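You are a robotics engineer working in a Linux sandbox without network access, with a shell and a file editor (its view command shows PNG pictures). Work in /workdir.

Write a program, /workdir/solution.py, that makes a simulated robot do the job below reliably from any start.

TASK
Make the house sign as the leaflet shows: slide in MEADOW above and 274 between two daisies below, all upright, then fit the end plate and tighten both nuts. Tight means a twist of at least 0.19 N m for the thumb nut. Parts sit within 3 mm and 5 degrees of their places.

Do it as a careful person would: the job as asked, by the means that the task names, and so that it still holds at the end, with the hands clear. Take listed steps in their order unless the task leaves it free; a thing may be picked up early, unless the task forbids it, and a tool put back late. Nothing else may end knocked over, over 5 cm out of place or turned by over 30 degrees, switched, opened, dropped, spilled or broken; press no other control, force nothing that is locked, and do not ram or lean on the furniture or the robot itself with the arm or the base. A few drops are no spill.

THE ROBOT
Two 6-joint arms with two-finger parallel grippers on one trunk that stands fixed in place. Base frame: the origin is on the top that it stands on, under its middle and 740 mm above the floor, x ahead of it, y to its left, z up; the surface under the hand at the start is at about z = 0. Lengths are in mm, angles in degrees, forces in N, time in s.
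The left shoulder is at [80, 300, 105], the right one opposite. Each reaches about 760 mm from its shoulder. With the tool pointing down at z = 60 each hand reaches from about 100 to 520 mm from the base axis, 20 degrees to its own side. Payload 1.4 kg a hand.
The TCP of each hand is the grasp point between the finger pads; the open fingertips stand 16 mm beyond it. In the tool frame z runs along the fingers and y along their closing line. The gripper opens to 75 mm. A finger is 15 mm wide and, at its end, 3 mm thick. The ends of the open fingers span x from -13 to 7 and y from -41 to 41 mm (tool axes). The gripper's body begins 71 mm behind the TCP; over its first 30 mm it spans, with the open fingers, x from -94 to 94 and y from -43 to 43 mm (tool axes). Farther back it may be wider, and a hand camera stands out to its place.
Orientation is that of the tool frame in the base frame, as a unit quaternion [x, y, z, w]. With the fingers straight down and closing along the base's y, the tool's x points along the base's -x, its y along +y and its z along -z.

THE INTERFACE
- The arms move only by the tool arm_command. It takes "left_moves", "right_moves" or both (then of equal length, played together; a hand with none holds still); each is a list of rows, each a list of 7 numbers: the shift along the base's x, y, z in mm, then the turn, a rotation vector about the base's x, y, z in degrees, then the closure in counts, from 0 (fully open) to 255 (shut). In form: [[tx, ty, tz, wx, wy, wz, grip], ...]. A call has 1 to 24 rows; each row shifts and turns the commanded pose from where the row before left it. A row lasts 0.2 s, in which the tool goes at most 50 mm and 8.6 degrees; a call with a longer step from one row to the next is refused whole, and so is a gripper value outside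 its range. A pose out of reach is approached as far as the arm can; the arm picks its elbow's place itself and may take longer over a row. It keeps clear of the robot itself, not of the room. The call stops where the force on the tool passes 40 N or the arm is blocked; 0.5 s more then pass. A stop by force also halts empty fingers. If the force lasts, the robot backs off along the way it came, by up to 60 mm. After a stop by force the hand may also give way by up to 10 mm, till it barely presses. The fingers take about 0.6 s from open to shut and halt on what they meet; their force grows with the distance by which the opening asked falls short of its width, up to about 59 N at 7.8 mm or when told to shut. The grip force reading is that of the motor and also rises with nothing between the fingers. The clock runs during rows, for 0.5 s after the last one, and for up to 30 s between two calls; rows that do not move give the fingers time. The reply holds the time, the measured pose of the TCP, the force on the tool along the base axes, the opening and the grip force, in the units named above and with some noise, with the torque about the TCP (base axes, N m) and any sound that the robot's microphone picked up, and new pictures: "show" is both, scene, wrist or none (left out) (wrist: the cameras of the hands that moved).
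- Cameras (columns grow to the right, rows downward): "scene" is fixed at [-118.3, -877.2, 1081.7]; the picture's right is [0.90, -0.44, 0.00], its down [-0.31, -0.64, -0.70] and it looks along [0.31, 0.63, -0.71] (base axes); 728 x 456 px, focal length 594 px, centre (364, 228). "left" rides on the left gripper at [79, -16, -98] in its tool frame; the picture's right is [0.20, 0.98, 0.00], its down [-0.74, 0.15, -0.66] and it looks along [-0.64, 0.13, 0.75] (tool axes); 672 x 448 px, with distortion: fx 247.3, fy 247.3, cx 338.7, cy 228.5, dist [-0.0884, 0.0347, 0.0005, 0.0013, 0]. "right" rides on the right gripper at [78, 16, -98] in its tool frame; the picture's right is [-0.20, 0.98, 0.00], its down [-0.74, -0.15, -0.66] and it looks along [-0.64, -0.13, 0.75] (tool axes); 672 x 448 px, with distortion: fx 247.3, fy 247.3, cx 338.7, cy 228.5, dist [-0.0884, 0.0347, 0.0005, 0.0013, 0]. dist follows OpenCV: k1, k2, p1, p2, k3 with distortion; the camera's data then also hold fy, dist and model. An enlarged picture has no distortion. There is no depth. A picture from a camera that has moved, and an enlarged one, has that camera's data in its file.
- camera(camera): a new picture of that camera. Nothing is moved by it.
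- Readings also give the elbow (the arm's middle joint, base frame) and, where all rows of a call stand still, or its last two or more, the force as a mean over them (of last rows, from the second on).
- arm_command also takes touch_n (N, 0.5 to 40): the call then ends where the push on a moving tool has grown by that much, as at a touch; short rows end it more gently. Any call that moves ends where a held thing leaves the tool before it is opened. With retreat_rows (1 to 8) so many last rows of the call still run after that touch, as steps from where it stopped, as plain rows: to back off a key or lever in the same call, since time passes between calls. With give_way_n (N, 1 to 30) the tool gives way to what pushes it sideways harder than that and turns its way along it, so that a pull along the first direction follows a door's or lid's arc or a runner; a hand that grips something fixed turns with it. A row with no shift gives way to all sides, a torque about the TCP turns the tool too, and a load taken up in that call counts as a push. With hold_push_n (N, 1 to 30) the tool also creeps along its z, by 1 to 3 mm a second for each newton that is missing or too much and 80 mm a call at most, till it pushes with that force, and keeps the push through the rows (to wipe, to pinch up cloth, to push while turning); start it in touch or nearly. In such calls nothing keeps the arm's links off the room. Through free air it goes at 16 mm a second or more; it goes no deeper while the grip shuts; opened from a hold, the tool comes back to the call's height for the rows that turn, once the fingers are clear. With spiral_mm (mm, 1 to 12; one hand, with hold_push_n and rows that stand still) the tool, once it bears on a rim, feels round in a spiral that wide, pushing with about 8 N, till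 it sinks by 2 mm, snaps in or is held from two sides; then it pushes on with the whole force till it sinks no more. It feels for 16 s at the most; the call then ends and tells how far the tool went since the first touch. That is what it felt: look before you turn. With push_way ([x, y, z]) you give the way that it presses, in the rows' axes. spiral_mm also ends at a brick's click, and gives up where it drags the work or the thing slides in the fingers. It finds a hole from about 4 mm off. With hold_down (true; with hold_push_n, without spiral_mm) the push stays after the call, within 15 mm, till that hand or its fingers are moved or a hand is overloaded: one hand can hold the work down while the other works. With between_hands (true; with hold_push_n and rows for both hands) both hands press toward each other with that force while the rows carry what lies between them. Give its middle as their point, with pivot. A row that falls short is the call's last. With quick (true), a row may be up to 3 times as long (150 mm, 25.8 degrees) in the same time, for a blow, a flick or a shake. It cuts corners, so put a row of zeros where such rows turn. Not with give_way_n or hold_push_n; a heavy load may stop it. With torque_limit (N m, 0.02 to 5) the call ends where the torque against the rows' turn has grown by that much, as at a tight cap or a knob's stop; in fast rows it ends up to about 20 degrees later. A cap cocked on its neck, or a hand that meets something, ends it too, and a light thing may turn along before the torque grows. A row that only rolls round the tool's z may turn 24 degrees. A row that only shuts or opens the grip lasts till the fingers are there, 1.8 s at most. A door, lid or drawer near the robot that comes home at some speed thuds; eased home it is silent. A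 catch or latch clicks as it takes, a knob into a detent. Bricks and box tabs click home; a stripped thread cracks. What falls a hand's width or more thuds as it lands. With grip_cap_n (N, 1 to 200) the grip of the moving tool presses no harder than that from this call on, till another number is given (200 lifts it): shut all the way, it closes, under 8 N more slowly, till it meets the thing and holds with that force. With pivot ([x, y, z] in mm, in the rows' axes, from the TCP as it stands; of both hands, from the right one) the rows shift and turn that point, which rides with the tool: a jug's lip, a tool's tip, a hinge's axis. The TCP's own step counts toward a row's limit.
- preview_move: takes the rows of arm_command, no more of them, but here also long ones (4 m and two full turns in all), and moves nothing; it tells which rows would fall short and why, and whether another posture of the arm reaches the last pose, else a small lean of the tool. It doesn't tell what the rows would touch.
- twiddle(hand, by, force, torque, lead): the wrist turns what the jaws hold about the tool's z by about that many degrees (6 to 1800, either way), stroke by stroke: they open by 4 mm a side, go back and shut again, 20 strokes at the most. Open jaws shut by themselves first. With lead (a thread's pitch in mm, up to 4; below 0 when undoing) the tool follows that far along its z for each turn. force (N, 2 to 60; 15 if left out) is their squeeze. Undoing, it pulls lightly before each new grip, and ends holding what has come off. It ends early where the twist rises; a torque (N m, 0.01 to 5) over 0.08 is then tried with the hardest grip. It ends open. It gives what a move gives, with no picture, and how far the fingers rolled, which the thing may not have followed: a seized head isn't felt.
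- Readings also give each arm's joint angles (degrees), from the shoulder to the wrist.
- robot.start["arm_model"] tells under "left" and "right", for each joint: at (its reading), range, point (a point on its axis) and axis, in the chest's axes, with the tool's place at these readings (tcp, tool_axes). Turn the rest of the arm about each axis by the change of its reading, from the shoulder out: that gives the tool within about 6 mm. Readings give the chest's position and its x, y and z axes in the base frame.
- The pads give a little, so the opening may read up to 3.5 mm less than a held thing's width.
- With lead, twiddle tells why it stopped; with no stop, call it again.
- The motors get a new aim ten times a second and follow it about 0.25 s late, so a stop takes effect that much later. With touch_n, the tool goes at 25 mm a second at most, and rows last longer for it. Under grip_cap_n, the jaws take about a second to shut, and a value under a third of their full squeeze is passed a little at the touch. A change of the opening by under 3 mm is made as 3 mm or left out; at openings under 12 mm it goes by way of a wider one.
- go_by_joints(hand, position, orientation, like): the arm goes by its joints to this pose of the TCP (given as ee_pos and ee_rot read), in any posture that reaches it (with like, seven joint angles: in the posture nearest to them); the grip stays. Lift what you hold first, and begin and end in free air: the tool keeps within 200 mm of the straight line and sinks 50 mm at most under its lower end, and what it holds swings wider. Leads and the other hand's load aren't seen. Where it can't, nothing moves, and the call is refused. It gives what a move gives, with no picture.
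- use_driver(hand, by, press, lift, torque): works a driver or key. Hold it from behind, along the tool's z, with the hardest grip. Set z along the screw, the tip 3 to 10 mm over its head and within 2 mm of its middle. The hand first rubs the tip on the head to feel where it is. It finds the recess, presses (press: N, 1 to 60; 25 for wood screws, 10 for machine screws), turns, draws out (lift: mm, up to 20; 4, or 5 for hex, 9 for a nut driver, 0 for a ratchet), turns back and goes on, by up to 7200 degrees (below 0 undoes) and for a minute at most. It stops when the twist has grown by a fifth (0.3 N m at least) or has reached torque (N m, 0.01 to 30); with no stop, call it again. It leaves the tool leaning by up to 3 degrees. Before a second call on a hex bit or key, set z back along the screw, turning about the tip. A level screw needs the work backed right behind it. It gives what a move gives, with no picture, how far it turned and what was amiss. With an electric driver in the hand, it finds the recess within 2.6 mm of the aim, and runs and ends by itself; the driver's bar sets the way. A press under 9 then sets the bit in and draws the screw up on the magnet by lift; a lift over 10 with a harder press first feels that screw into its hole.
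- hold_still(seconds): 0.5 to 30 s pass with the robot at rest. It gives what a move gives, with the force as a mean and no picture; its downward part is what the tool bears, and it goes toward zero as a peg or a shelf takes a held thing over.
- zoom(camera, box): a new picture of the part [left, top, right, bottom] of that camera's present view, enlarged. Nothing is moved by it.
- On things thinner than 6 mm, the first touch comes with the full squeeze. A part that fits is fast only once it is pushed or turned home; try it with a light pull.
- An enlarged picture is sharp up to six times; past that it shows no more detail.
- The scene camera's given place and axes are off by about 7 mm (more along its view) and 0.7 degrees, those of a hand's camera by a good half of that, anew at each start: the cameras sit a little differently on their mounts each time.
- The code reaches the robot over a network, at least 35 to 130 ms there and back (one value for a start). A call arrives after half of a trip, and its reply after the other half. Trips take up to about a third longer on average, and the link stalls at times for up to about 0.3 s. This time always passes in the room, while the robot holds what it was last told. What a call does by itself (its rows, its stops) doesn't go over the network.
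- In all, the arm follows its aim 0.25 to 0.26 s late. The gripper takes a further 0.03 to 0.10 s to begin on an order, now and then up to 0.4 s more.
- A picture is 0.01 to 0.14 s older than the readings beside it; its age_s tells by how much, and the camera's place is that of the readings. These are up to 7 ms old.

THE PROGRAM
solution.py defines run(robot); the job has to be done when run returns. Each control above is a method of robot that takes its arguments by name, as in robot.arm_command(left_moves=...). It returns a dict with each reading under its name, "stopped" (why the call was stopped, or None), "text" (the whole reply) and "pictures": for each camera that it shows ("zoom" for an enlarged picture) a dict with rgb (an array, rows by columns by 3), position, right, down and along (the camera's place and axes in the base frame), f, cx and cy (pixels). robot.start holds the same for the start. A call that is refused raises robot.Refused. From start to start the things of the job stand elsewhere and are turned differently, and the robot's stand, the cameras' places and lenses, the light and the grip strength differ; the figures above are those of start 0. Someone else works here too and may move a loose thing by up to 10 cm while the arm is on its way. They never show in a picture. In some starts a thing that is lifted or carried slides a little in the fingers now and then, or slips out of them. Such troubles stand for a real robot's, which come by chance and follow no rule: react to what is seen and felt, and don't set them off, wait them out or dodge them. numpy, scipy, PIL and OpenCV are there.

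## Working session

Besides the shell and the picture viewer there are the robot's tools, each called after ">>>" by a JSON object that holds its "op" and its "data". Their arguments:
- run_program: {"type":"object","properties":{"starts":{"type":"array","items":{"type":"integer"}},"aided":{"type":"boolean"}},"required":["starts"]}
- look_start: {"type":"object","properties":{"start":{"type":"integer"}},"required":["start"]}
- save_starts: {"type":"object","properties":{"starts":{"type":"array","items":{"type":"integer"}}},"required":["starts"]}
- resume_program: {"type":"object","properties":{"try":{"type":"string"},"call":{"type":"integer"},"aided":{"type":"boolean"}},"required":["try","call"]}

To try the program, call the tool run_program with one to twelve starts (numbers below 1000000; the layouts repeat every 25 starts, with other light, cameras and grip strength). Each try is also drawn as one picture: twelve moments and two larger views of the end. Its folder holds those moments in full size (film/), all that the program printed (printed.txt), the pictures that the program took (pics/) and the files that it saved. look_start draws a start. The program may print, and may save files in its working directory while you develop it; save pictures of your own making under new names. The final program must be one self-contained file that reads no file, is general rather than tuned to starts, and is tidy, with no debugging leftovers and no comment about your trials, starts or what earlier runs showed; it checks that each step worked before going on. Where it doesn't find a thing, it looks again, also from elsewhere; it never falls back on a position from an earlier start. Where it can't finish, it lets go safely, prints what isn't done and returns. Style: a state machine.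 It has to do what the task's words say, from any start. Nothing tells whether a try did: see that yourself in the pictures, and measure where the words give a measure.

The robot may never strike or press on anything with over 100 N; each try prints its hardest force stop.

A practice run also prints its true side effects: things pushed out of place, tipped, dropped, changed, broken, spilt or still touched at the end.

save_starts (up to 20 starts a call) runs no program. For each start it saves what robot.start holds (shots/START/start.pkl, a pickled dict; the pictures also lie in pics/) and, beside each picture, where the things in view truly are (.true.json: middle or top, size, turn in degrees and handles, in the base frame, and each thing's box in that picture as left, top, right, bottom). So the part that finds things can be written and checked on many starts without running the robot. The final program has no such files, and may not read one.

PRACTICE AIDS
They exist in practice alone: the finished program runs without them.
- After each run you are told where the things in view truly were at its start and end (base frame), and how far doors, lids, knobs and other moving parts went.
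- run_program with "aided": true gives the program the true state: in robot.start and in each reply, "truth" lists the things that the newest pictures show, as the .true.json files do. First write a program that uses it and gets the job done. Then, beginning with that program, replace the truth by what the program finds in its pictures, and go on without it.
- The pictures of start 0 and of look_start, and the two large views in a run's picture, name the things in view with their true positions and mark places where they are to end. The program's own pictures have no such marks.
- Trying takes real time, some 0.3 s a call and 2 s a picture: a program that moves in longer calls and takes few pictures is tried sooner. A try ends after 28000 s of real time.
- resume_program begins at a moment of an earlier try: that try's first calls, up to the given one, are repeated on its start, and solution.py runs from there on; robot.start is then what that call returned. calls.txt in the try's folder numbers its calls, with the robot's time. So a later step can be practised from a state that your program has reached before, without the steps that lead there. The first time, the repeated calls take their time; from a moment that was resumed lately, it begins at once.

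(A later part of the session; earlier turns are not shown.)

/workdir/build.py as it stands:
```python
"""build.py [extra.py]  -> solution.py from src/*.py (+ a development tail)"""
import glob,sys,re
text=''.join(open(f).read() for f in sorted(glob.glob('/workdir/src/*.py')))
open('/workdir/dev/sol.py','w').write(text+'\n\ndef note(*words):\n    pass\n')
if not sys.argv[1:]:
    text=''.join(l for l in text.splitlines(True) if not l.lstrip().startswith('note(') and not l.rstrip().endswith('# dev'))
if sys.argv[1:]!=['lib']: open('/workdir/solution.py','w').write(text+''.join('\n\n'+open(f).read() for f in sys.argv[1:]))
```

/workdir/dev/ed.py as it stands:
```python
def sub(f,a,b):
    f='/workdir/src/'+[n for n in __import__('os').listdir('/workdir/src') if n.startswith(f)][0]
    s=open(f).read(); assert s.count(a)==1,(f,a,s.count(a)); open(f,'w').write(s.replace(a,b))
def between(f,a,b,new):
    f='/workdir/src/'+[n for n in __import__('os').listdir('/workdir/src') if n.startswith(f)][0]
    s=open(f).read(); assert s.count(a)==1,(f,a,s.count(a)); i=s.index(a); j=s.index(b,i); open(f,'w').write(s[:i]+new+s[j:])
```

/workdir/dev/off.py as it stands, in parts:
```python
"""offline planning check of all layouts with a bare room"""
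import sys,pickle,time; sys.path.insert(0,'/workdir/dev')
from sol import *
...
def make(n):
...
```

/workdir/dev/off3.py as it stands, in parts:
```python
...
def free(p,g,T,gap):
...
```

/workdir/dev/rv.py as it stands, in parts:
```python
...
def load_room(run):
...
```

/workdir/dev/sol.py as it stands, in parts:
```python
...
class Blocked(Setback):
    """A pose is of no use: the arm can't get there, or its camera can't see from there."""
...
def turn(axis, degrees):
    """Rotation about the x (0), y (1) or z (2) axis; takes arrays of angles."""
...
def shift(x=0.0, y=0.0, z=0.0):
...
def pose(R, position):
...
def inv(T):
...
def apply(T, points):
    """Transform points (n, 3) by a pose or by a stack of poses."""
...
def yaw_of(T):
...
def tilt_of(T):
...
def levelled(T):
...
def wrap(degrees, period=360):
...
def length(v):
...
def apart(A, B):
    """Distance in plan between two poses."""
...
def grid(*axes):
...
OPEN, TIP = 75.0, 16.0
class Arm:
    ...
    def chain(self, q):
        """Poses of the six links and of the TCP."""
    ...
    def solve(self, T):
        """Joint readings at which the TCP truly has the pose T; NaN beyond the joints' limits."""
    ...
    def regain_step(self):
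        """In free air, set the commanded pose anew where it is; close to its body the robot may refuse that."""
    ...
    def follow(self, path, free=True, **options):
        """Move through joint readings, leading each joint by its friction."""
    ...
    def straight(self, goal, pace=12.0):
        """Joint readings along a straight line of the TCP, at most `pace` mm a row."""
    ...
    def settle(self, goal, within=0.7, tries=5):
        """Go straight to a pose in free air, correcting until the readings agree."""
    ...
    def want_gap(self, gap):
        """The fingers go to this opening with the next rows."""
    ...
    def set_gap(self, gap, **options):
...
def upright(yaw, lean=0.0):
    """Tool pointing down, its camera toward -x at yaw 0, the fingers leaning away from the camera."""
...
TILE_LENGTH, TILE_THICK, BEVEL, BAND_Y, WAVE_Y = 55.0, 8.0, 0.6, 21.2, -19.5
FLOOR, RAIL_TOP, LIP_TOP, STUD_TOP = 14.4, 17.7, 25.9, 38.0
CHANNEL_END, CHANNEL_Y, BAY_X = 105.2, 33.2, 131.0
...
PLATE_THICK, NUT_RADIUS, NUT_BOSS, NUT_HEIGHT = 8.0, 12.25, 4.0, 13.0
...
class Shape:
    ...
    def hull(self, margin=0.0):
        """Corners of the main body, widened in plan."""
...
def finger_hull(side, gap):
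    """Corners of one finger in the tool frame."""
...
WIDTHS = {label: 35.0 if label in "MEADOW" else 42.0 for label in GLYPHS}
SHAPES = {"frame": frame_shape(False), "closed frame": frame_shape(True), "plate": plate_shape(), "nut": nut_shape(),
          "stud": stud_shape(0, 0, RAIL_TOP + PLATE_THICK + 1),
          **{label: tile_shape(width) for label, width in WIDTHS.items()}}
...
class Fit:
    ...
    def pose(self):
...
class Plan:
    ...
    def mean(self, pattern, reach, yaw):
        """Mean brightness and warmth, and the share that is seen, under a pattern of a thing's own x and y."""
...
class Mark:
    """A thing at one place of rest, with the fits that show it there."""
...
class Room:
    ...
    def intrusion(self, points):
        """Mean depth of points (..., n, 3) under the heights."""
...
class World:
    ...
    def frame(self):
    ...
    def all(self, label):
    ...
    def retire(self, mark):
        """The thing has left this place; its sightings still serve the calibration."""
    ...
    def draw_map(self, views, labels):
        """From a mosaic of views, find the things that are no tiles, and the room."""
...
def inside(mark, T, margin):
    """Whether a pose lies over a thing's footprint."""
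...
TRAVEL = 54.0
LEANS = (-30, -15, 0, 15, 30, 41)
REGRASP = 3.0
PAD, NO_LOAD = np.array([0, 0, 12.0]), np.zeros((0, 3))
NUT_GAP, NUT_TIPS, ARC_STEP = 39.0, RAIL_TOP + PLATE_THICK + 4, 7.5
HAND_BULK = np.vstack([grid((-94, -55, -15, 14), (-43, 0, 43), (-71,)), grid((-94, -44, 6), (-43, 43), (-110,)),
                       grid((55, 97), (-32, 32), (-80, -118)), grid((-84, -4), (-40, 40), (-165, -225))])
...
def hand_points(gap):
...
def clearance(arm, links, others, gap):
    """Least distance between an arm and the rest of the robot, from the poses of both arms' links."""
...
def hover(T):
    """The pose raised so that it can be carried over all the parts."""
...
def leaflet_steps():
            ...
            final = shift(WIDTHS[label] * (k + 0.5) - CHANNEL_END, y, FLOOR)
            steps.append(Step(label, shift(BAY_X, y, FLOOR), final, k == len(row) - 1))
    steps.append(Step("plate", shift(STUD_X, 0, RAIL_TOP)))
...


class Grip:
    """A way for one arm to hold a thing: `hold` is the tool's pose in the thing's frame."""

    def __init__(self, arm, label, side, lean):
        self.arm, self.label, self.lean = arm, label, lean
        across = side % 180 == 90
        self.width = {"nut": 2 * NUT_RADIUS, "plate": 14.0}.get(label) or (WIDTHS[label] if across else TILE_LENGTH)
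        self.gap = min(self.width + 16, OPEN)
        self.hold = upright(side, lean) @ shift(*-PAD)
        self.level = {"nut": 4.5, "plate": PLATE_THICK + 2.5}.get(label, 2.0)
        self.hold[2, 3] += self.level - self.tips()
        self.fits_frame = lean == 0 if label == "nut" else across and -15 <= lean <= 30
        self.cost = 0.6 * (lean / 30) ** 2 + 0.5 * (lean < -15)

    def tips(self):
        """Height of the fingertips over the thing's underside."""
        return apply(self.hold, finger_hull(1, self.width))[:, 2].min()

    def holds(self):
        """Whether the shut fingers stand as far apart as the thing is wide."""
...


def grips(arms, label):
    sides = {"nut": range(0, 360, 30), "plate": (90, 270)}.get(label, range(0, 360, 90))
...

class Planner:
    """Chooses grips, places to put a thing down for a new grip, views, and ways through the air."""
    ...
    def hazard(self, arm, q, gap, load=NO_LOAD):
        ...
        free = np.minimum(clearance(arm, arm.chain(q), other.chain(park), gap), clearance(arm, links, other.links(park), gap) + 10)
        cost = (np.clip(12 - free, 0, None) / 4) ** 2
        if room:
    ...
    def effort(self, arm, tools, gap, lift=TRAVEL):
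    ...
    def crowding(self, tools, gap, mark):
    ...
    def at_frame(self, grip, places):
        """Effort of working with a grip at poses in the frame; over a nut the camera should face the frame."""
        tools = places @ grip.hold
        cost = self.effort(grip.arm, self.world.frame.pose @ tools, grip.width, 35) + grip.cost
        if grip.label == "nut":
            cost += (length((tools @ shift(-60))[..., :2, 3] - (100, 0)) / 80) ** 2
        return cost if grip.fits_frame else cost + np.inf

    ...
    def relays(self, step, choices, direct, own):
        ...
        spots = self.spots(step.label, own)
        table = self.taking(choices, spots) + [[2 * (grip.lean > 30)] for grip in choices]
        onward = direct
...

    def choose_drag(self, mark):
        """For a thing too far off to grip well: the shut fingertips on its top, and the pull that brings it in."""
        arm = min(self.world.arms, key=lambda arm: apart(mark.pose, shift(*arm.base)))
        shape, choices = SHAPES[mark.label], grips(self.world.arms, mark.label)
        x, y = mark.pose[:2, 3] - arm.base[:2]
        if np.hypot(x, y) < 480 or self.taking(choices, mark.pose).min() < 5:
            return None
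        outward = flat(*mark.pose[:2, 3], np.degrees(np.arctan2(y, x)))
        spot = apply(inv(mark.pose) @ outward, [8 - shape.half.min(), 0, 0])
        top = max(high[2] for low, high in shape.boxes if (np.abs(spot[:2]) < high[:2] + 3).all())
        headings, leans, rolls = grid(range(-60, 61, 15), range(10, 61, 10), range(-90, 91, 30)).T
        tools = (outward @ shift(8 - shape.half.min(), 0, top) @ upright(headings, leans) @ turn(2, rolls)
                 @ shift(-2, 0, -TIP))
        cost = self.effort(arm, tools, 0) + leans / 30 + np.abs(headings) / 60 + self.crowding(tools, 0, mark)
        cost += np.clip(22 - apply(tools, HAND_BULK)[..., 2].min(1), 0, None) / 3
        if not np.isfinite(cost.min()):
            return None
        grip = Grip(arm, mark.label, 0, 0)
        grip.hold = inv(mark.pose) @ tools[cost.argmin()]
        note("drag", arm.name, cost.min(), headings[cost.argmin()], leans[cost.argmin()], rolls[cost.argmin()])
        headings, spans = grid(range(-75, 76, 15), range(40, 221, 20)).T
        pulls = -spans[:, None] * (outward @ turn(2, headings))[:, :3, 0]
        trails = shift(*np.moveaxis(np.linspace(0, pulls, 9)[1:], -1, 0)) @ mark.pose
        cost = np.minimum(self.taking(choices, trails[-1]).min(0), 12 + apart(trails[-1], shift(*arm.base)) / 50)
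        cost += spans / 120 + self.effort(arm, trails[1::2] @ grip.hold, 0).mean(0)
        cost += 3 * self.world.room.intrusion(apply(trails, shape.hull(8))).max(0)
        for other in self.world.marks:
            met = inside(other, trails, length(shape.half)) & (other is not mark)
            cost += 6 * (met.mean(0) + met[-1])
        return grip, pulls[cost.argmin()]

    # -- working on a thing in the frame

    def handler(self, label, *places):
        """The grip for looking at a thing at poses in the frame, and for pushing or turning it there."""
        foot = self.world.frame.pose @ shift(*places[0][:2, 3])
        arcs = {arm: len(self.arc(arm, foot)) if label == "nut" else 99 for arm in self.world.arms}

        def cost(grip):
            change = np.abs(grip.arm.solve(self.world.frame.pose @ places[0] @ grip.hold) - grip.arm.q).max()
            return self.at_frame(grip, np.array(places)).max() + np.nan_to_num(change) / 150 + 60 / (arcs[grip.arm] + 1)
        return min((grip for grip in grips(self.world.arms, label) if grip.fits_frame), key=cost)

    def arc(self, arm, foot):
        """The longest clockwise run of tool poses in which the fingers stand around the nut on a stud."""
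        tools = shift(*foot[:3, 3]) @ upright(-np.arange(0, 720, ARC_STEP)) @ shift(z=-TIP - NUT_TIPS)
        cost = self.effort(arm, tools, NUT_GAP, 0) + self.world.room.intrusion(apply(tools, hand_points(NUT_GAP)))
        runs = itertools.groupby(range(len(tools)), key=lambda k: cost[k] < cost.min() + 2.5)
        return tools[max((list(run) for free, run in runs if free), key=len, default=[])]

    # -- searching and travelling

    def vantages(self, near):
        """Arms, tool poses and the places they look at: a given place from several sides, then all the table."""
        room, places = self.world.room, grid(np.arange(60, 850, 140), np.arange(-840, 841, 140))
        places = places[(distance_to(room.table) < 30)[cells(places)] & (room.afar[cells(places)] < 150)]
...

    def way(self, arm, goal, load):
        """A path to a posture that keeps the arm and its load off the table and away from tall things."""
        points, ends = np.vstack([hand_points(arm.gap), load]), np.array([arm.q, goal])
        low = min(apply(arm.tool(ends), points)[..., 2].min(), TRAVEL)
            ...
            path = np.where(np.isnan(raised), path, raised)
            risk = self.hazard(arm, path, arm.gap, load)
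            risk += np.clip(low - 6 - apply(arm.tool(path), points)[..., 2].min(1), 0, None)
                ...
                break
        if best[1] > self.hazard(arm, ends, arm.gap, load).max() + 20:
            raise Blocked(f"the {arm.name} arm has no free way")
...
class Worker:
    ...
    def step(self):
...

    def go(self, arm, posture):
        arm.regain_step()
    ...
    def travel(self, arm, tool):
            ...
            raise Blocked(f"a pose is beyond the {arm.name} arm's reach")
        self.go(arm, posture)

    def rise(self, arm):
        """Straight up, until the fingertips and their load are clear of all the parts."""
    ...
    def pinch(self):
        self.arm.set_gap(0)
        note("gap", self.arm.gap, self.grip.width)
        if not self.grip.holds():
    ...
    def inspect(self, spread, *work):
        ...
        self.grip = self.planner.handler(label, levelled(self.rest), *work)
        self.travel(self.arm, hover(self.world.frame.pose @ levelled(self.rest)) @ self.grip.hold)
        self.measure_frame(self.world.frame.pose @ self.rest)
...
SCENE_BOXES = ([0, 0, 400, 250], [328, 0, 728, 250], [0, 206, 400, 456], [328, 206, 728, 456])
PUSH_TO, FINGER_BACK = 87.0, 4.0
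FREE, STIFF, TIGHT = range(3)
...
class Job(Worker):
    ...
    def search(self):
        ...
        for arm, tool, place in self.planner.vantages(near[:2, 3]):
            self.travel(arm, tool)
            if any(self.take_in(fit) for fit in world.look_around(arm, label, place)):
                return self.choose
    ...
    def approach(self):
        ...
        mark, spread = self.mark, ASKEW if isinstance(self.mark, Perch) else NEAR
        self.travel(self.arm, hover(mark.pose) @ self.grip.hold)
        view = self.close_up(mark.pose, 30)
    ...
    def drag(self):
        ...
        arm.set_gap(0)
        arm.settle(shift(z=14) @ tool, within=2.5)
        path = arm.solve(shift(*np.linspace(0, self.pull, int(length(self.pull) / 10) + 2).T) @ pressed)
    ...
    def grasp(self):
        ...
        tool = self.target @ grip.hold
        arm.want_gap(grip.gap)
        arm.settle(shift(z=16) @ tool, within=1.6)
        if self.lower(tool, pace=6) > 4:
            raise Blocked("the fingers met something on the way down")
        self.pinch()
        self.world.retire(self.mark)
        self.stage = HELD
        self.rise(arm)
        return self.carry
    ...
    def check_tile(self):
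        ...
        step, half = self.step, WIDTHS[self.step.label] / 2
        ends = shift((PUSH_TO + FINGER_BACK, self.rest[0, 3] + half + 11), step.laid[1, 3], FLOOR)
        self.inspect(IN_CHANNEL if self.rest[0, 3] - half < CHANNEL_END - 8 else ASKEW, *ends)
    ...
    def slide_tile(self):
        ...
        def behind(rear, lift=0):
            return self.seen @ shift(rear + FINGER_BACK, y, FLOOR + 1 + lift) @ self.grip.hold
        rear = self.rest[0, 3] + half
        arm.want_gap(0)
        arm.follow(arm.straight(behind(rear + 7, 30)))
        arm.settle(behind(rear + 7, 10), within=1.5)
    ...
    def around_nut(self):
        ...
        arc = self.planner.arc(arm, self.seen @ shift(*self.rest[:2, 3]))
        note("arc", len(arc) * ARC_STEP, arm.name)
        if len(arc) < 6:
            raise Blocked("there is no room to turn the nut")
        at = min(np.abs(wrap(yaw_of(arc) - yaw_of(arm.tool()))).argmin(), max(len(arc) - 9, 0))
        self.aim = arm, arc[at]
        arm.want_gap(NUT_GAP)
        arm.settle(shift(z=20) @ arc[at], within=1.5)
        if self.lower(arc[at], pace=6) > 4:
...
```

```bash
cd /workdir; grep -n "plate" src/c_shapes.py; sed -n 1,30p src/c_shapes.py; grep -n "def fit_held" -A32 src/e_find.py; grep -n "def hide_hand" -A14 src/*.py | head -30
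```

```text
91:def plate_shape():
115:    """The slab with its fixed plate, lips and studs, and with either the low rails or the end plate."""
133:        plate, place = plate_shape(), np.r_[STUD_X, 0, RAIL_TOP, [0] * 6]
134:        boxes += list(plate.boxes + place[:3])
135:        groups += [(plate.groups[0][0] + place, FAR_SIDE, 0)]
162:SHAPES = {"frame": frame_shape(False), "closed frame": frame_shape(True), "plate": plate_shape(), "nut": nut_shape(),


# ---------------------------------------------------------------- shapes

# In the sign frame's own axes x runs toward its open end and y toward the upper row.
TILE_LENGTH, TILE_THICK, BEVEL, BAND_Y, WAVE_Y = 55.0, 8.0, 0.6, 21.2, -19.5
FLOOR, RAIL_TOP, LIP_TOP, STUD_TOP = 14.4, 17.7, 25.9, 38.0
CHANNEL_END, CHANNEL_Y, BAY_X = 105.2, 33.2, 131.0
STUD_X, STUD_Y, STUD_RADIUS = 131.0, 67.4, 2.9
PLATE_THICK, NUT_RADIUS, NUT_BOSS, NUT_HEIGHT = 8.0, 12.25, 4.0, 13.0
LIPS, RAILS = ((-7.6, 7.6), (58.6, 74.1), (-74.1, -58.6)), ((-5, 5), (61.4, 74.1), (-74.1, -61.4))
NEAR_SIDE, ANY_SIDE, FAR_SIDE = 1, 0, -1


def segment(a, b, outward, step=4.0):
    """Edge samples as rows of point, tangent and outward direction."""
    a, b = np.array(a, float), np.array(b, float)
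    count = max(2, int(length(b - a) / step))
    points = a + (np.arange(count)[:, None] + 0.5) / count * (b - a)
    return np.c_[points, np.tile(np.r_[(b - a) / length(b - a), outward], (count, 1))]


def rectangle(x0, x1, y0, y1, z, step=4.0):
    """Edge samples that run counterclockwise."""
    sides = (((x1, y0 + 1), (x1, y1 - 1), X), ((x1 - 1, y1), (x0 + 1, y1), Y),
             ((x0, y1 - 1), (x0, y0 + 1), -X), ((x0 + 1, y0), (x1 - 1, y0), -Y))
    return np.vstack([segment((*a, z), (*b, z), outward, step) for a, b, outward in sides])


def circle(x, y, z, radius, count):
209:def fit_held(view, label, hold, mount):
210-    """A thing between the fingers, which may have slid and pitched along their faces; None if it is not seen."""
211-    def slid(nudges):
212-        x, z, pitch = nudges.T
213-        return inv(mount) @ shift(x, 0, z + TIP - 4) @ turn(1, pitch) @ shift(z=4 - TIP) @ inv(hold)
214-    closing = np.abs(hold[:3, 1]) > 0.7
215-    spread = (3, 3, 3, 3, 3) if label == "nut" else np.r_[np.where(closing, 0.8, 5), np.where(closing, 6, 0.8)]
216-    if label in WIDTHS:
217-        nudge = np.zeros(3)
218-        for step in (1, 0.33):
219-            nudges = nudge + step * grid(range(-12, 13, 3), range(-3, 10, 3), range(-24, 25, 8))
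220-            likeness = match_face(view, slid(nudges), [label])[0, :, 0] - 0.003 * length(nudges / (1, 1, 2))
221-            nudge = nudges[likeness.argmax()]
222-        if likeness.max() > 0.6:
223-            stages = edge_stages(view, SHAPES[label], slid(nudge), 1.5, 1, 0.7)
224-            fit = max((view.fit(slid(nudge), stages, spread, slid(nudge + x * X)) for x in (0, -1.5, 1.5)), key=lambda fit: fit.share)
225-            fit.like = likeness.max()  # dev
226-            return fit.named(label, fit.share > 0.6)
227-    best = Fit(None, None)
228-    for nudge in sorted(grid((0, -7, 7), (0, 6), (0, -12, 12, -24, 24)), key=length):
229-        best = max(best, fit_outline(view, label, slid(nudge), spread), key=lambda fit: fit.share)
230-        if best.share > 0.87:
231-            break
232-    return best.named(label, best.share > 0.65)
233-
234-
235-def find(view, label, middle, reach, spread, base=0.0):
236-    """Fits of the things of a kind that lie at the height `base` around a place."""
237-    top, cell = (9, 2.0) if label == "nut" else (8, 3.0)
238-    plan = window(view, middle, reach, cell, base + top)
239-    fits = [fit_thing(view, label, shift(z=base) @ place, spread) for place in (plan.spot(label) if plan else [])]
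240-    kept = []
241-    for fit in sorted(filter(None, fits), key=lambda fit: -fit.count):
src/e_find.py:265:def hide_hand(view, mount, gap):
src/e_find.py-266-    for side in (1, -1):
src/e_find.py-267-        hull = finger_hull(side, gap)
src/e_find.py-268-        view.hide(apply(inv(mount), (hull[:, None] + grid((-1.5, 1.5), (-2, 2), (1,))).reshape(-1, 3)))
src/e_find.py-269-    view.hide(apply(inv(mount), corners(box(-90, 14, -60, 60, -100, -58))))
```

```bash
cd /workdir; sed -n 88,100p src/c_shapes.py; cat > /tmp/e1.py <<'EOF'
import sys; sys.path.insert(0,'/workdir/dev')
from ed import *
sub('g','LEANS = (-30, -15, 0, 15, 30, 41)','LEANS = (-37, -30, -15, 0, 15, 30, 41)')
between('g','class Grip:','    def tips(self):','''class Grip:
    """A way for one arm to hold a thing: `hold` is the tool's pose in the thing's frame.

    The steepest leans are for reaching far or into a corner; they take the thing by its near end."""

    def __init__(self, arm, label, side, lean):
        self.arm, self.label, self.lean, self.steep = arm, label, lean, abs(lean) > 30
        across = side % 180 == 90
        sizes = {"nut": (2 * NUT_RADIUS, 0), "plate": (14, 50)}.get(label) or (WIDTHS[label], TILE_LENGTH)
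        self.width, extent = sizes if across or label == "nut" else sizes[::-1]
        self.gap = min(self.width + 16, OPEN)
        off_centre = self.steep * np.sign(lean) * max(extent / 2 - 13, 0)
        self.hold = turn(2, side) @ shift(-off_centre) @ upright(0, lean) @ shift(*-PAD)
        self.level = {"nut": 4.5, "plate": PLATE_THICK + 2.5}.get(label, 2.0)
        self.hold[2, 3] += self.level - self.tips()
        self.fits_frame = lean == 0 if label == "nut" else across and -15 <= lean <= 30
        self.cost = 0.6 * (lean / 30) ** 2 + 0.5 * (lean < -15)

''')
between('g','def grips(arms, label):','class Planner:','''class Pusher(Grip):
    """The shut fingers behind a tile: `hold` is the tool's pose from the foot of the tile's rear edge."""

    def __init__(self, arm, side, lean):
        super().__init__(arm, "M", side, lean)
        self.width = self.gap = 0
        sections = np.vstack([finger_hull(1, 0), finger_hull(-1, 0)]).reshape(2, -1, 4, 3)
        ends = apply(self.hold, np.linspace(sections[:, 0], sections[:, 1], 17).reshape(-1, 3))
        low = ends[ends[:, 2] < TILE_THICK - 1]
        front = low[low[:, 0] < low[:, 0].min() + 0.5].mean(0)
        self.hold = shift(-front[0], -front[1], 1) @ self.hold
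        overhang = front[0] - ends[ends[:, 2] < TILE_THICK + 7, 0].min()
        self.fits_frame = overhang < 6
        self.cost += 0.2 * overhang + 0.6 * (side % 180 != 90)


def grips(arms, label):
    sides = {"nut": range(0, 360, 30), "plate": (90, 270)}.get(label, range(0, 360, 90))
    return [Grip(arm, label, side, lean) for arm in arms for side in sides for lean in LEANS]


''')
sub('g','[[2 * (grip.lean > 30)] for grip in choices]','[[2 * grip.steep] for grip in choices]')
sub('g','''        cost = self.effort(grip.arm, self.world.frame.pose @ tools, grip.width, 35) + grip.cost
''','''        cost = self.effort(grip.arm, self.world.frame.pose @ tools, min(grip.gap, grip.width + 12), 35) + grip.cost
''')
between('g','    def handler(self','    # -- searching and travelling','''    def handler(self, label, *places):
        """The grip for looking at a thing at poses in the frame, and for pushing or turning it there."""
        arms, foot = self.world.arms, self.world.frame.pose @ shift(*places[0][:2, 3])
        arcs = {arm: len(self.arc(arm, foot)) if label == "nut" else 99 for arm in arms}
        pushers = (Pusher(arm, side, lean) for arm in arms for side in range(0, 360, 30) for lean in (-15, 0, 15, 30))

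        def cost(grip):
            change = np.abs(grip.arm.solve(self.world.frame.pose @ places[0] @ grip.hold) - grip.arm.q).max()
            return self.at_frame(grip, np.array(places)).max() + np.nan_to_num(change) / 150 + 60 / (arcs[grip.arm] + 1)
        return min((grip for grip in (pushers if label in WIDTHS else grips(arms, label)) if grip.fits_frame), key=cost)

    def arc(self, arm, foot):
        """A long clockwise run of tool poses with the fingers around the nut on a stud; they lean if that gains room."""
        holds = np.array([shift(z=NUT_TIPS - grip.level) @ grip.hold for grip in (Grip(arm, "nut", 0, k) for k in (0, 15, 30))])
        tools = shift(*foot[:3, 3]) @ turn(2, -np.arange(0, 720, ARC_STEP)) @ holds[:, None]
        cost = self.effort(arm, tools, NUT_GAP, 0) + self.world.room.intrusion(apply(tools, hand_points(NUT_GAP)))
        runs = [(row, list(run)) for row, free in enumerate(cost < cost.min() + 2)
                for good, run in itertools.groupby(range(len(free)), key=free.item) if good]
        row, run = max(runs, key=lambda entry: min(len(entry[1]), 14) + len(entry[1]) / 50 - 2 * entry[0], default=(0, []))
        return tools[row, run]

''')
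sub('g','def way(self, arm, goal, load):','def way(self, arm, goal, gap, load):')
sub('g','np.vstack([hand_points(arm.gap), load]), np.array','np.vstack([hand_points(gap), load]), np.array')
sub('g','self.hazard(arm, path, arm.gap, load)','self.hazard(arm, path, gap, load)')
sub('g','self.hazard(arm, ends, arm.gap, load)','self.hazard(arm, ends, gap, load)')
between('h','    def go(self, arm, posture):','    def rise(self, arm):','''    def go(self, arm, posture, gap=None):
        """Through the air to a posture; fingers that are to narrow do so first, those that are to open last."""
        arm.regain_step()
        gap = arm.gap if gap is None else gap
        if np.abs(posture - arm.q).max() > 1.5:
            if gap < arm.gap - 3:
                arm.want_gap(gap)
            arm.follow(self.planner.way(arm, posture, min(gap, arm.gap), self.load(arm)))
            arm.regain_step()
        if abs(gap - arm.gap) > 4 and not len(self.load(arm)):
            arm.set_gap(gap)

    def travel(self, arm, tool, gap=None):
        """Park the other arm and take this one to a pose in free air."""
        self.aim = None
        for other in self.world.arms:
            if other is not arm:
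                self.go(other, self.planner.parks[other])
        self.aim, posture = (arm, tool), arm.solve(tool)
        if np.isnan(posture).any():
            raise Blocked(f"a pose is beyond the {arm.name} arm's reach")
        self.go(arm, posture, gap)

''')
sub('h','self.travel(self.arm, hover(self.world.frame.pose @ levelled(self.rest)) @ self.grip.hold)','self.travel(self.arm, hover(self.world.frame.pose @ levelled(self.rest)) @ self.grip.hold, self.grip.gap)')
sub('h','''            self.go(arm, posture)
            wide.append''','''            self.go(arm, posture, OPEN)
            wide.append''')
sub('i','            self.travel(arm, tool)\n','            self.travel(arm, tool, OPEN)\n')
sub('i','self.travel(self.arm, hover(mark.pose) @ self.grip.hold)','self.travel(self.arm, hover(mark.pose) @ self.grip.hold, self.grip.gap)')
sub('g','''        grip.hold = inv(mark.pose) @ tools[cost.argmin()]
''','''        grip.hold, grip.gap = inv(mark.pose) @ tools[cost.argmin()], 0
''')
sub('i','''        arm.set_gap(0)
        arm.settle(shift(z=14) @ tool, within=2.5)''','''        arm.settle(shift(z=14) @ tool, within=2.5)''')
sub('i','''        arm.want_gap(grip.gap)
        arm.settle(shift(z=16)''','''        arm.settle(shift(z=16)''')
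sub('i','PUSH_TO, FINGER_BACK = 87.0, 4.0','PUSH_TO = 87.0')
sub('i','shift((PUSH_TO + FINGER_BACK, self.rest[0, 3] + half + 11), step.laid[1, 3], FLOOR)','shift((PUSH_TO, self.rest[0, 3] + half + 7), step.laid[1, 3], FLOOR)')
sub('i','shift(rear + FINGER_BACK, y, FLOOR + 1 + lift)','shift(rear, y, FLOOR + lift)')
sub('i','''        arm.want_gap(0)
        arm.follow(arm.straight(behind(rear + 7, 30)))''','''        arm.follow(arm.straight(behind(rear + 7, 30)))''')
sub('i','''        self.aim = arm, arc[at]
        arm.want_gap(NUT_GAP)
        arm.settle''','''        self.travel(arm, shift(z=28) @ arc[at], NUT_GAP)
        arm.settle''')
sub('i','''        note("arc", len(arc) * ARC_STEP, arm.name)
        if len(arc) < 6:''','''        note("arc", len(arc) * ARC_STEP, arm.name, len(arc) and 180 - tilt_of(arc[0]))
        if len(arc) < 6:''')
sub('i','''        self.pinch()
        for angle in np.arange(3, min(46, (len(arc) - 1 - at) * ARC_STEP + 1), 3):
            arm.follow(arm.solve(arc[at] @ turn(2, [angle])), free=False)
''','''        axis = shift(*(self.seen @ self.rest)[:3, 3])
        self.pinch()
        for angle in np.arange(3, min(46, (len(arc) - 1 - at) * ARC_STEP + 1), 3):
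            arm.follow(arm.solve(axis @ turn(2, [-angle]) @ inv(axis) @ arc[at]), free=False)
''')
EOF
python /tmp/e1.py; python build.py lib; cat > dev/off4.py <<'EOF'
"""offline: whole plans with shifted footings"""
from off import *
import sol
sol.note=lambda *a:None
def clr(p,a,T,gap):
    o=[x for x in p.world.arms if x is not a][0]; q=a.solve(T)
    return -99 if np.isnan(q).any() else clearance(a,a.chain(q),o.chain(p.parks[o]),gap).min()
for n in map(int,sys.argv[2:] or range(25)):
    job,w,p=make(n); out=[]; t=time.time()
    for a in w.arms: a.error[24]=float(sys.argv[1])
    for k,st in enumerate(job.steps):
        if not w.all(st.label): continue
        (g,e),m=min(((p.choose_grip(st,m),m) for m in w.all(st.label)),key=lambda x:x[0][1]); d=p.choose_drag(m)
        c=clr(p,g.arm,np.stack([m.pose@g.hold,hover(m.pose)@g.hold]),g.gap)
        if e>7 or -99<c<12: out.append(f'{st.label}:{e:.0f}(c{c:.0f} l{g.lean}{" drag" if d else ""})')
        w.retire(m)
        if k in(0,6):
            pl=[st.laid,*shift((PUSH_TO,131+28),st.laid[1,3],FLOOR)]; h=p.handler(st.label,*pl); c=clr(p,h.arm,w.frame.pose@np.array(pl)@h.hold,0)
            if c<25 or p.at_frame(h,np.array(pl)).max()>2: out.append(f'push{k} c{c:.0f} e{p.at_frame(h,np.array(pl)).max():.1f} {h.arm.name[0]} yaw{wrap(yaw_of(h.hold)-180):.0f} l{h.lean}')
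    for st in job.steps[-2:]:
        h=p.handler('nut',st.final); A=p.arc(h.arm,w.frame.pose@shift(*st.laid[:2,3])); out.append(f'arc {h.arm.name[0]}{len(A)*ARC_STEP:.0f}/l{180-tilt_of(A[0]) if len(A) else -1:.0f}')
    print(n,*out,f'{time.time()-t:.0f}s',flush=True)
EOF
cd dev; (timeout 570 python off4.py 12 > /tmp/o1.txt 2>&1 &  timeout 570 python off4.py -12 > /tmp/o2.txt 2>&1; wait); cat /tmp/o1.txt; echo; cat /tmp/o2.txt
```

```text
    return Shape([box(-x, x, -y, y, 0, TILE_THICK)], [(face, ANY_SIDE, 0), (band, ANY_SIDE, 0)])


def plate_shape():
    return Shape([box(-25, 25, -78, 78, 0, PLATE_THICK), box(-7, 7, -22, 22, 0, 20)],
                 [(rectangle(-25, 25, -78, 78, PLATE_THICK, 2.5), ANY_SIDE, 0),
                  (rectangle(-25, 25, -78, 78, 0, 2.5), NEAR_SIDE, 0),
                  *((circle(0, y, PLATE_THICK, 3.75, 12), ANY_SIDE, 0) for y in (-STUD_Y, STUD_Y))])


def nut_shape():
    r = NUT_RADIUS
    return Shape([box(-r, r, -r, r, 0, NUT_HEIGHT)],
0 push0 c17 e0.3 r yaw-90 l0 E:4(c11 l-15) push6 c18 e0.3 l yaw90 l0 arc r165/l0 arc l248/l0 9s
1 W:17(c2 l-37) arc l240/l0 arc l248/l0 9s
2 O:4(c10 l-15) arc r240/l0 arc r240/l0 10s
3 arc l255/l0 arc l240/l0 12s
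4 push6 c19 e0.8 l yaw30 l-15 daisy:inf(c-99 l-37 drag) arc l248/l0 arc l30/l0 9s
5 M:0(c12 l15) arc r218/l15 arc r240/l0 11s
6 push0 c-4 e15.6 l yaw90 l0 push6 c16 e0.3 r yaw-90 l0 arc r98/l0 arc r218/l0 12s
7 push0 c15 e0.3 r yaw-90 l0 E:5(c12 l-30) push6 c12 e1.5 r yaw-120 l30 arc r112/l0 arc l90/l0 11s
8 O:6(c3 l30) arc l240/l0 arc l248/l0 9s
9 E:6(c10 l-30) daisy:7(c260 l41) arc l240/l0 arc l240/l0 11s
10 push0 c24 e0.3 l yaw-90 l0 E:7(c253 l41) 7:inf(c-99 l-37 drag) arc l98/l0 arc l248/l0 7s
11 E:24(c0 l-37) D:12(c7 l-37) 4:7(c263 l41) daisy:7(c259 l41) arc l248/l0 arc l248/l0 11s
12 E:7(c261 l41) A:7(c270 l41) O:inf(c-99 l-37 drag) 7:inf(c-99 l-37 drag) 4:8(c6 l-30) daisy:inf(c-99 l-37 drag) arc l248/l0 arc l240/l0 11s
13 arc l240/l0 arc l240/l0 9s
14 E:7(c269 l41) O:7(c7 l-30) arc l240/l0 arc l240/l0 11s
15 W:2(c8 l0) arc r248/l0 arc r248/l0 11s
16 A:2(c9 l0) arc r225/l15 arc r240/l0 9s
17 E:8(c12 l-37) arc r240/l0 arc r248/l0 8s
18 arc r248/l0 arc r248/l0 9s
19 E:7(c263 l41) 2:17(c-0 l-37) 7:7(c257 l41) arc l240/l0 arc l248/l0 9s
20 A:7(c248 l41) 2:3(c7 l0) 4:inf(c-99 l-37 drag) arc l240/l0 arc l255/l0 7s
21 A:4(c12 l-15) arc r240/l0 arc r240/l0 7s
22 M:0(c11 l15) O:2(c7 l0) arc l240/l0 arc l240/l0 11s
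23 E:2(c11 l0) O:3(c8 l-15) W:5(c4 l-15) arc r240/l0 arc r248/l0 10s
24 push6 c16 e0.5 l yaw90 l-15 arc r98/l0 arc l82/l0 10s

0 arc r248/l0 arc l248/l0 9s
1 W:5(c8 l-15) 4:7(c5 l-15) arc l240/l0 arc l255/l0 9s
2 arc r240/l0 arc r248/l0 11s
3 arc l255/l0 arc l240/l0 12s
4 push6 c20 e0.5 l yaw90 l-15 daisy:inf(c-99 l-37 drag) arc l248/l0 arc l98/l0 9s
5 arc l98/l0 arc r240/l0 10s
6 push0 c20 e0.3 l yaw90 l0 O:0(c11 l0) push6 c18 e0.3 l yaw90 l0 arc r172/l0 arc l248/l0 11s
7 push0 c23 e0.3 r yaw-90 l0 push6 c13 e0.5 r yaw-90 l15 4:8(c239 l41) arc r210/l0 arc l112/l0 11s
8 arc l240/l0 arc l248/l0 7s
9 E:3(c7 l0) D:0(c12 l0) daisy:9(c229 l41) arc l240/l0 arc l248/l0 10s
10 E:7(c241 l41) 7:inf(c-99 l-37 drag) daisy:3(c7 l0) arc l120/l0 arc l248/l0 6s
11 E:9(c4 l-30) D:5(c12 l-30) 4:7(c242 l41) daisy:7(c247 l41) arc l240/l0 arc l248/l0 10s
12 E:7(c237 l41) A:7(c261 l41) O:inf(c-99 l-37 drag) 7:inf(c-99 l-37 drag) daisy:inf(c-99 l-37 drag) arc l248/l0 arc l240/l0 11s
13 arc l240/l0 arc l248/l0 10s
14 E:7(c253 l41) arc l240/l0 arc l248/l0 9s
15 7:7(c274 l41) arc r240/l0 arc r240/l0 12s
16 arc r210/l15 arc r240/l0 9s
17 arc r240/l0 arc r248/l0 9s
18 arc r240/l0 arc r240/l0 9s
19 E:7(c247 l41) 2:8(c18 l-37) 7:7(c244 l41) 4:7(c276 l41) arc l240/l0 arc l248/l0 9s
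20 A:inf(c-99 l-37 drag) 4:inf(c-99 l-37 drag) arc l240/l0 arc l248/l0 7s
21 arc r225/l15 arc r248/l0 8s
22 arc l240/l0 arc l248/l0 9s
23 arc r248/l0 arc r248/l0 10s
24 push6 c18 e0.5 r yaw-90 l15 arc r195/l0 arc l112/l0 10s
```

```bash
cd /workdir; cat > /tmp/e1.py <<'EOF'
import sys; sys.path.insert(0,'/workdir/dev')
from ed import *
between('g','    def choose_drag(self, mark):','    # -- working on a thing in the frame','''    def choose_drag(self, mark):
        """For a thing too far off or too cramped to grip well: the shut fingertips on its top, and a pull that frees it."""
        arms, shape, choices = self.world.arms, SHAPES[mark.label], grips(self.world.arms, mark.label)
        taking = self.taking(choices, mark.pose).min()
        if taking < 5:
            return None
        headings, leans, rolls = grid(range(0, 360, 15), range(10, 61, 10), range(0, 360, 30)).T
        spots = apply(turn(2, headings), [(8 - shape.half.min(), 0, 0)])[:, 0]
        tops = np.max([high[2] * (np.abs(spots[:, :2]) < high[:2] + 3).all(1) for _, high in shape.boxes], 0)
        holds = shift(*spots[:, :2].T, tops) @ upright(headings, leans) @ turn(2, rolls) @ shift(-2, 0, -TIP)
        tools = mark.pose @ holds
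        cost = np.array([self.effort(arm, tools, 0) for arm in arms]) + leans / 30 + self.crowding(tools, 0, mark)
        cost += np.clip(22 - apply(tools, HAND_BULK)[..., 2].min(1), 0, None) / 3
        if not cost.min() < taking:
            return None
        which, best = np.unravel_index(cost.argmin(), cost.shape)
        grip = Grip(arms[which], mark.label, 0, 0)
        grip.hold, grip.gap = holds[best], 0
        note("drag", grip.arm.name, cost.min(), headings[best] + yaw_of(mark.pose), leans[best], rolls[best])
        bearings, spans = grid(range(-105, 106, 15), range(40, 221, 20)).T
        pulls = -spans[:, None] * (mark.pose @ turn(2, headings[best] + bearings))[:, :3, 0]
        trails = shift(*np.moveaxis(np.linspace(0, pulls, 9)[1:], -1, 0)) @ mark.pose
        cost = np.minimum(self.taking(choices, trails[-1]).min(0), 12 + apart(trails[-1], shift(*grip.arm.base)) / 50)
        cost += spans / 120 + (bearings / 100) ** 2 + self.effort(grip.arm, trails[1::2] @ grip.hold, 0).mean(0)
        cost += 3 * self.world.room.intrusion(apply(trails, shape.hull(8))).max(0)
        for other in self.world.marks:
            met = inside(other, trails, length(shape.half)) & (other is not mark)
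            cost += 6 * (met.mean(0) + met[-1])
        return grip, pulls[cost.argmin()]

''')
sub('g','cost = (np.clip(12 - free, 0, None) / 4) ** 2','cost = (np.clip(12 - free, 0, None) / 3) ** 2')
sub('g','''        self.fits_frame = lean == 0 if label == "nut" else across and -15 <= lean <= 30
        self.cost = 0.6 * (lean / 30) ** 2 + 0.5 * (lean < -15)
''','''        self.fits_frame = (across or label == "nut") and -15 <= lean <= 30
        self.cost = 0.6 * (lean / 30) ** 2 + 0.5 * (lean < -15)
''')
sub('g','''            cost += (length((tools @ shift(-60))[..., :2, 3] - (100, 0)) / 80) ** 2
''','''            cost += (length((tools @ shift(-60))[..., :2, 3] - (100, 0)) / 80) ** 2 + abs(grip.lean) / 4
''')
sub('g','over a nut the camera should face the frame','over a nut the hand should be upright, its camera on the frame\'s side')
sub('g','''        holds = np.array([shift(z=NUT_TIPS - grip.level) @ grip.hold for grip in (Grip(arm, "nut", 0, k) for k in (0, 15, 30))])
''','''        choices = [Grip(arm, "nut", 0, lean) for lean in (0, 15, 30, -15)]
        holds = np.array([shift(z=NUT_TIPS - grip.level) @ grip.hold for grip in choices])
''')
sub('g','60 / (arcs[grip.arm] + 1)','120 / (arcs[grip.arm] + 1)')
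sub('g','''shift(BAY_X, y, FLOOR), final,''','''shift(CHANNEL_END + 4.7 + WIDTHS[label] / 2, y, FLOOR), final,''')
sub('c','CHANNEL_END, CHANNEL_Y, BAY_X = 105.2, 33.2, 131.0','CHANNEL_END, CHANNEL_Y = 105.2, 33.2')
EOF
python /tmp/e1.py; grep -n BAY_X src/*.py; python build.py lib; cat > dev/off4.py <<'EOF'
"""offline: whole plans; args: footing shift + layout numbers, or 'real' + room names"""
from off import *
import sol,rv
sol.note=lambda *a: out.append('<'+' '.join(x if isinstance(x,str) else f'{x:.0f}' for x in a[1:])+'>') if a[0]=='drag' else None
def clr(p,a,T,gap):
    o=[x for x in p.world.arms if x is not a][0]; q=a.solve(T)
    return -99 if np.isnan(q).any() else clearance(a,a.chain(q),o.chain(p.parks[o]),gap).min()
def wayrisk(p,a,T,gap,start):
    a.q=start
    try: path=p.way(a,a.solve(T),gap,NO_LOAD); return p.hazard(a,path,gap).max()-p.hazard(a,path[[0,-1]],gap).max()
    except Blocked: return 99
for n in sys.argv[2:] or range(25):
    out=[]; t=time.time()
    if sys.argv[1]=='real':
        job,w,views,d=rv.load_room(n); w.draw_map(views,()); p=job.planner; del views
        for a in w.arms: p.parks[a]=lookout(a,max([k for k in range(-10,51,10) if p.hazard(a,lookout(a,k),OPEN)<3.5] or [0])); out.append(f'{p.parks[a][0]:.0f}')
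    else:
        job,w,p=make(int(n))
        for a in w.arms: a.error[24]=float(sys.argv[1])
    for k,st in enumerate(job.steps):
        if not w.all(st.label): continue
        (g,e),m=min(((p.choose_grip(st,m),m) for m in w.all(st.label)),key=lambda x:x[0][1]); d=p.choose_drag(m); g=d[0] if d else g
        c=clr(p,g.arm,np.stack([m.pose@g.hold,hover(m.pose)@g.hold]),g.gap); r=wayrisk(p,g.arm,hover(m.pose)@g.hold,g.gap,p.parks[g.arm]) if c>-99 else 0
        if e>8 or c<11 or d or r>2: out.append(f'{st.label}:{e:.0f}(c{c:.0f} l{g.lean} w{r:.0f}'+(f' pull {d[1][:2]}->{p.choose_grip(st,Mark(m.label,shift(*d[1])@m.pose))[1]:.0f})' if d else ')'))
        w.retire(m)
        if k in(0,6):
            pl=[st.laid,*shift((PUSH_TO,st.laid[0,3]+WIDTHS[st.label]/2+7),st.laid[1,3],FLOOR)]; h=p.handler(st.label,*pl); c=clr(p,h.arm,w.frame.pose@np.array(pl)@h.hold,0)
            if c<15 or p.at_frame(h,np.array(pl)).max()>2: out.append(f'push{k} c{c:.0f} e{p.at_frame(h,np.array(pl)).max():.1f} {h.arm.name[0]} yaw{wrap(yaw_of(h.hold)-180):.0f} l{h.lean}')
    for st in job.steps[-2:]:
        h=p.handler('nut',st.final); A=p.arc(h.arm,w.frame.pose@shift(*st.laid[:2,3]))
        if len(A)<20 or h.lean or tilt_of(A[0])<179: out.append(f'arc {h.arm.name[0]}{len(A)*ARC_STEP:.0f}/l{180-tilt_of(A[0]) if len(A) else -1:.0f} look l{h.lean}')
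    print(n,*out,f'{time.time()-t:.0f}s',flush=True)
EOF
cd dev; (timeout 570 python off4.py 12 0 1 4 5 6 7 8 10 11 12 14 16 17 19 20 23 24 > /tmp/o1.txt 2>&1 &  timeout 570 python off4.py real 027_start1 027_start4 027_start6 027_start7 027_start3 024_start12 024_start0 024_start5 026_start108 > /tmp/o2.txt 2>&1; wait); cat /tmp/o1.txt; echo; cat /tmp/o2.txt
```

```text
0 16s
1 <right 1 107 10 120> W:22(c14 l0 w0 pull [ 17.5 -57.4]->1) 14s
4 <left 1 393 30 60> daisy:inf(c248 l0 w0 pull [-50.3 -32.7]->5) arc l30/l0 look l0 13s
5 arc r218/l15 look l0 14s
6 push0 c3 e9.1 l yaw90 l0 arc r98/l0 look l0 17s
7 push6 c12 e1.5 r yaw-120 l30 arc r105/l0 look l0 arc l82/l0 look l0 13s
8 O:7(c8 l-30 w0) 10s
10 <left 1 400 30 90> 7:inf(c246 l0 w0 pull [-76.6 -64.3]->2) arc l98/l0 look l0 10s
11 <left 1 251 20 180> E:30(c14 l0 w0 pull [19.5 56.7]->1) D:13(c7 l-37 w0) 14s
12 <left 2 -29 50 270> O:inf(c272 l0 w0 pull [-52.5  29.1]->8) <right 1 356 40 300> 7:inf(c261 l0 w0 pull [-99.8   7. ]->4) <left 5 -19 60 90> daisy:inf(c285 l0 w0 pull [-189.1   65.1]->5) 15s
14 O:8(c7 l-30 w0) 11s
16 A:2(c9 l0 w0) arc r225/l15 look l0 10s
17 10s
19 <left 1 -131 20 180> 2:24(c12 l0 w0 pull [39.4 45.3]->3) 13s
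20 <left 1 -18 30 120> 4:inf(c248 l0 w0 pull [-76.1  24.7]->4) 11s
23 E:2(c11 l0 w0) O:3(c11 l30 w0) W:8(c15 l-37 w0) 11s
24 push0 c12 e0.3 r yaw-90 l0 arc r98/l0 look l0 arc l68/l0 look l0 11s

027_start1 50 -50 W:10(c11 l-37 w0) 4:3(c11 l0 w0) 14s
027_start4 50 -50 push6 c15 e0.8 l yaw60 l-15 <left 1 393 30 60> daisy:inf(c251 l0 w0 pull [-50.4 -32.5]->5) arc r120/l30 look l30 15s
027_start6 30 -50 push6 c13 e0.5 l yaw90 l15 14s
027_start7 30 -50 push6 c14 e0.5 l yaw90 l-15 arc l142/l0 look l0 arc l105/l0 look l0 17s
027_start3 50 -50 18s
024_start12 10 10 <left 2 -29 50 270> O:inf(c275 l0 w0 pull [-52.7  28.7]->8) <right 19 327 50 210> 7:inf(c263 l0 w0 pull [-80.4 161. ]->7) <left 5 -19 60 90> daisy:inf(c196 l0 w0 pull [-189.3   64.6]->5) plate:20(c120 l41 w0) 18s
024_start0 30 -50 push6 c15 e0.3 l yaw90 l0 13s
024_start5 50 -50 arc r218/l15 look l0 14s
026_start108 50 -50 O:2(c8 l0 w0) 9s
```

```bash
cd /workdir; sed -n 1,24p runs/027_start1/log.txt | cut -c1-150; echo; sed -n 246,266p runs/027_start4/log.txt | cut -c1-150; echo; sed -n 136,172p runs/027_start7/log.txt | cut -c1-150; echo; sed -n 522,556p runs/027_start4/log.txt | cut -c1-150
```

```text
-- survey M #0 0s
marks frame:18 M:6 7:5 E:2 2:5 daisy:7 A:4 W:4 5:3 O:5 D:7 4:2 daisy:4 plate:16 nut:13 nut:12 [50.0, -50.0]
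rss 407
-- choose M #70 212s
grip left 35.00 -15 1.27 [ 240.2 -102.7    0. ]
-- approach M #70 212s
measure v001 1.00/130
at [ 0.3  0.5 -1.6  0.   0.   0.1]
-- grasp M #73 221s
lowered [ 0.7 -0.3  4.2] 0.21 [-0.6, 0.0, 4.8]
SETBACK the fingers met something on the way down
-- recover M #78 224s
-- choose M #80 225s
grip right 35.00 -15 1.82 [ 240.2 -102.6    0. ]
-- approach M #80 226s
measure v002 1.00/130
at [ 0.4  0.2 -0.9  0.   0.  -0. ]
-- grasp M #84 231s
lowered [ 0.3 -0.4  1.3] 0.20 [0.8, 0.0, 4.3]
gap 33.90 35.00
-- carry M #88 234s
to True [131.   33.2  14.4] 0.00
-- lay_tile M #90 239s
hold v003 0.99/78 [ 0.3 -0.6 -0.9 -0.2  0.1  0.5]

frame v056 0.93/329 [-0.2 -0.9  0.6 -0.   0.  -0.1]
inspect v057 0.99/141 [130.4 -33.4  14.    3.5  -3.   -0.2] left -15
-- take_again daisy #352 531s
-- choose daisy #352 531s
grip left 42.00 -30 6.89 [178.2 205.   14.6]
-- approach daisy #352 532s
measure v058 0.99/141
at [-0.3  0.8 -1.  -1.4  0.1  0.5]
-- grasp daisy #354 534s
lowered [-0.4 -0.5  5.2] 0.09 [1.7, -2.0, 5.9]
SETBACK the fingers met something on the way down
-- recover daisy #357 536s
-- choose daisy #359 539s
grip left 42.00 -15 10.09 [179.1 204.9  13.6]
-- approach daisy #359 540s
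measure v059 1.00/142
at [-0.2 -0.2 -0.5 -1.   2.5 -0.1]
-- grasp daisy #361 541s
lowered [-0.7  0.9  0.9] 0.10 [0.6, 0.4, 2.3]
gap 41.00 42.00
-- carry daisy #365 547s

inspect v032 1.00/79 [75.4 33.7 14.   0.  -0.1 -1.1] left 0
-- advance D #214 366s
-- choose O #214 366s
grip left 55.00 30 5.79 [581.9 320.1   0. ]
-- approach O #214 368s
measure v033 0.99/129
at [0.4 1.2 3.1 0.  0.  0.4]
-- grasp O #217 372s
lowered [ 7.  -2.4 17.1] 2.73 [-3.8, 1.0, 6.8]
SETBACK the fingers met something on the way down
-- recover O #223 378s
-- choose O #225 380s
grip left 55.00 30 9.78 [581.5 320.5   0. ]
drag left 0.68 0.00 20.00 -30.00
-- approach O #225 382s
measure v034 None
SETBACK the O tile is not seen where it was
-- recover O #227 385s
-- choose O #228 386s
-- search O #228 386s
around v035 1.00/130 O [658.4 372.    3.4]
-- choose O #230 388s
grip left 55.00 41 9.46 [658.4 372.    0. ]
-- approach O #230 390s
measure v036 1.00/130
at [-2.1  2.4  3.   0.   0.   0.5]
-- grasp O #232 393s
lowered [-1.   1.5 -3.2] 0.32 [-3.5, -0.1, 3.8]
gap 53.70 55.00
-- carry O #237 397s
to False [500. 300.   0.] -30.00
-- put_down O #238 401s
hold v037 1.00/78 [ 2.9 -0.   0.8  0.3 -1.6 -0.3]
lowered [0.6 0.9 1.3] 0.35 [0.4, 1.0, 2.1]
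-- choose O #244 407s
grip left 35.00 15 0.77 [500.7 301.1   0. ]
-- approach O #244 407s

-- approach nut #642 886s
measure v121 0.99/96
at [-1.1 -0.3  0.3  0.   0.  -0. ]
-- grasp nut #644 890s
lowered [0.4 0.5 2.5] 0.25 [0.5, 0.5, 0.6]
gap 22.10 24.50
-- carry nut #650 894s
to True [131.   67.4  38. ] 60.00
-- set_nut nut #651 900s
hold v122 0.97/57 [ 0.9 -0.1 -1.6 -0.1 -0.3  0. ]
frame v123 0.95/228 [ 0.5  0.6 -0.9  0.3 -0.1 -0.1]
stud v124 1.00/29 [130.7  67.3   0. ]
over [-0.3  0.6 -0.1] 0.14
lowered [ 1.4 -0.6  8.7] 0.15 [0.3, 1.4, 9.5]
lowered [ 1.1 -1.8  8.6] 0.87 [1.6, 0.8, 9.0]
lowered [ 1.7 -2.3  8.6] 1.11 [-1.6, 1.0, 7.6]
SETBACK a thumb nut does not go onto the studs
-- recover nut #663 940s
-- choose nut #665 942s
-- carry nut #665 942s
to True [131.   67.4  38. ] 60.00
-- set_nut nut #666 945s
hold v125 0.97/57 [-0.   0.  -0.1  0.1 -0.1  0. ]
frame v126 0.95/224 [-0.4  0.3 -0.9  0.  -0.   0. ]
stud v127 1.00/29 [130.7  67.3   0. ]
over [ 0.2 -0.5 -0. ] 0.17
lowered [-0.2 -0.5  3.4] 0.30 [-0.1, 0.2, 5.4]
-- check_nut nut #673 954s
frame v128 0.96/220 [ 0.3  0.5 -0.4  0.2 -0.1 -0. ]
inspect v129 0.93/90 [131.2  67.1  32.8   0.1  -0.   60. ] left 0
-- turn_nut nut #676 957s
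arc 247.50 left
lowered [ 1.5 -0.7  0.7] 0.23 [0.5, 0.7, 1.8]
gap 23.70 24.50
stroke 240.00 [ 0.6  1.8 -0.3] [-0.32, -0.31, 0.04] [-0.3, -0.4, 2.2] 23.70
```

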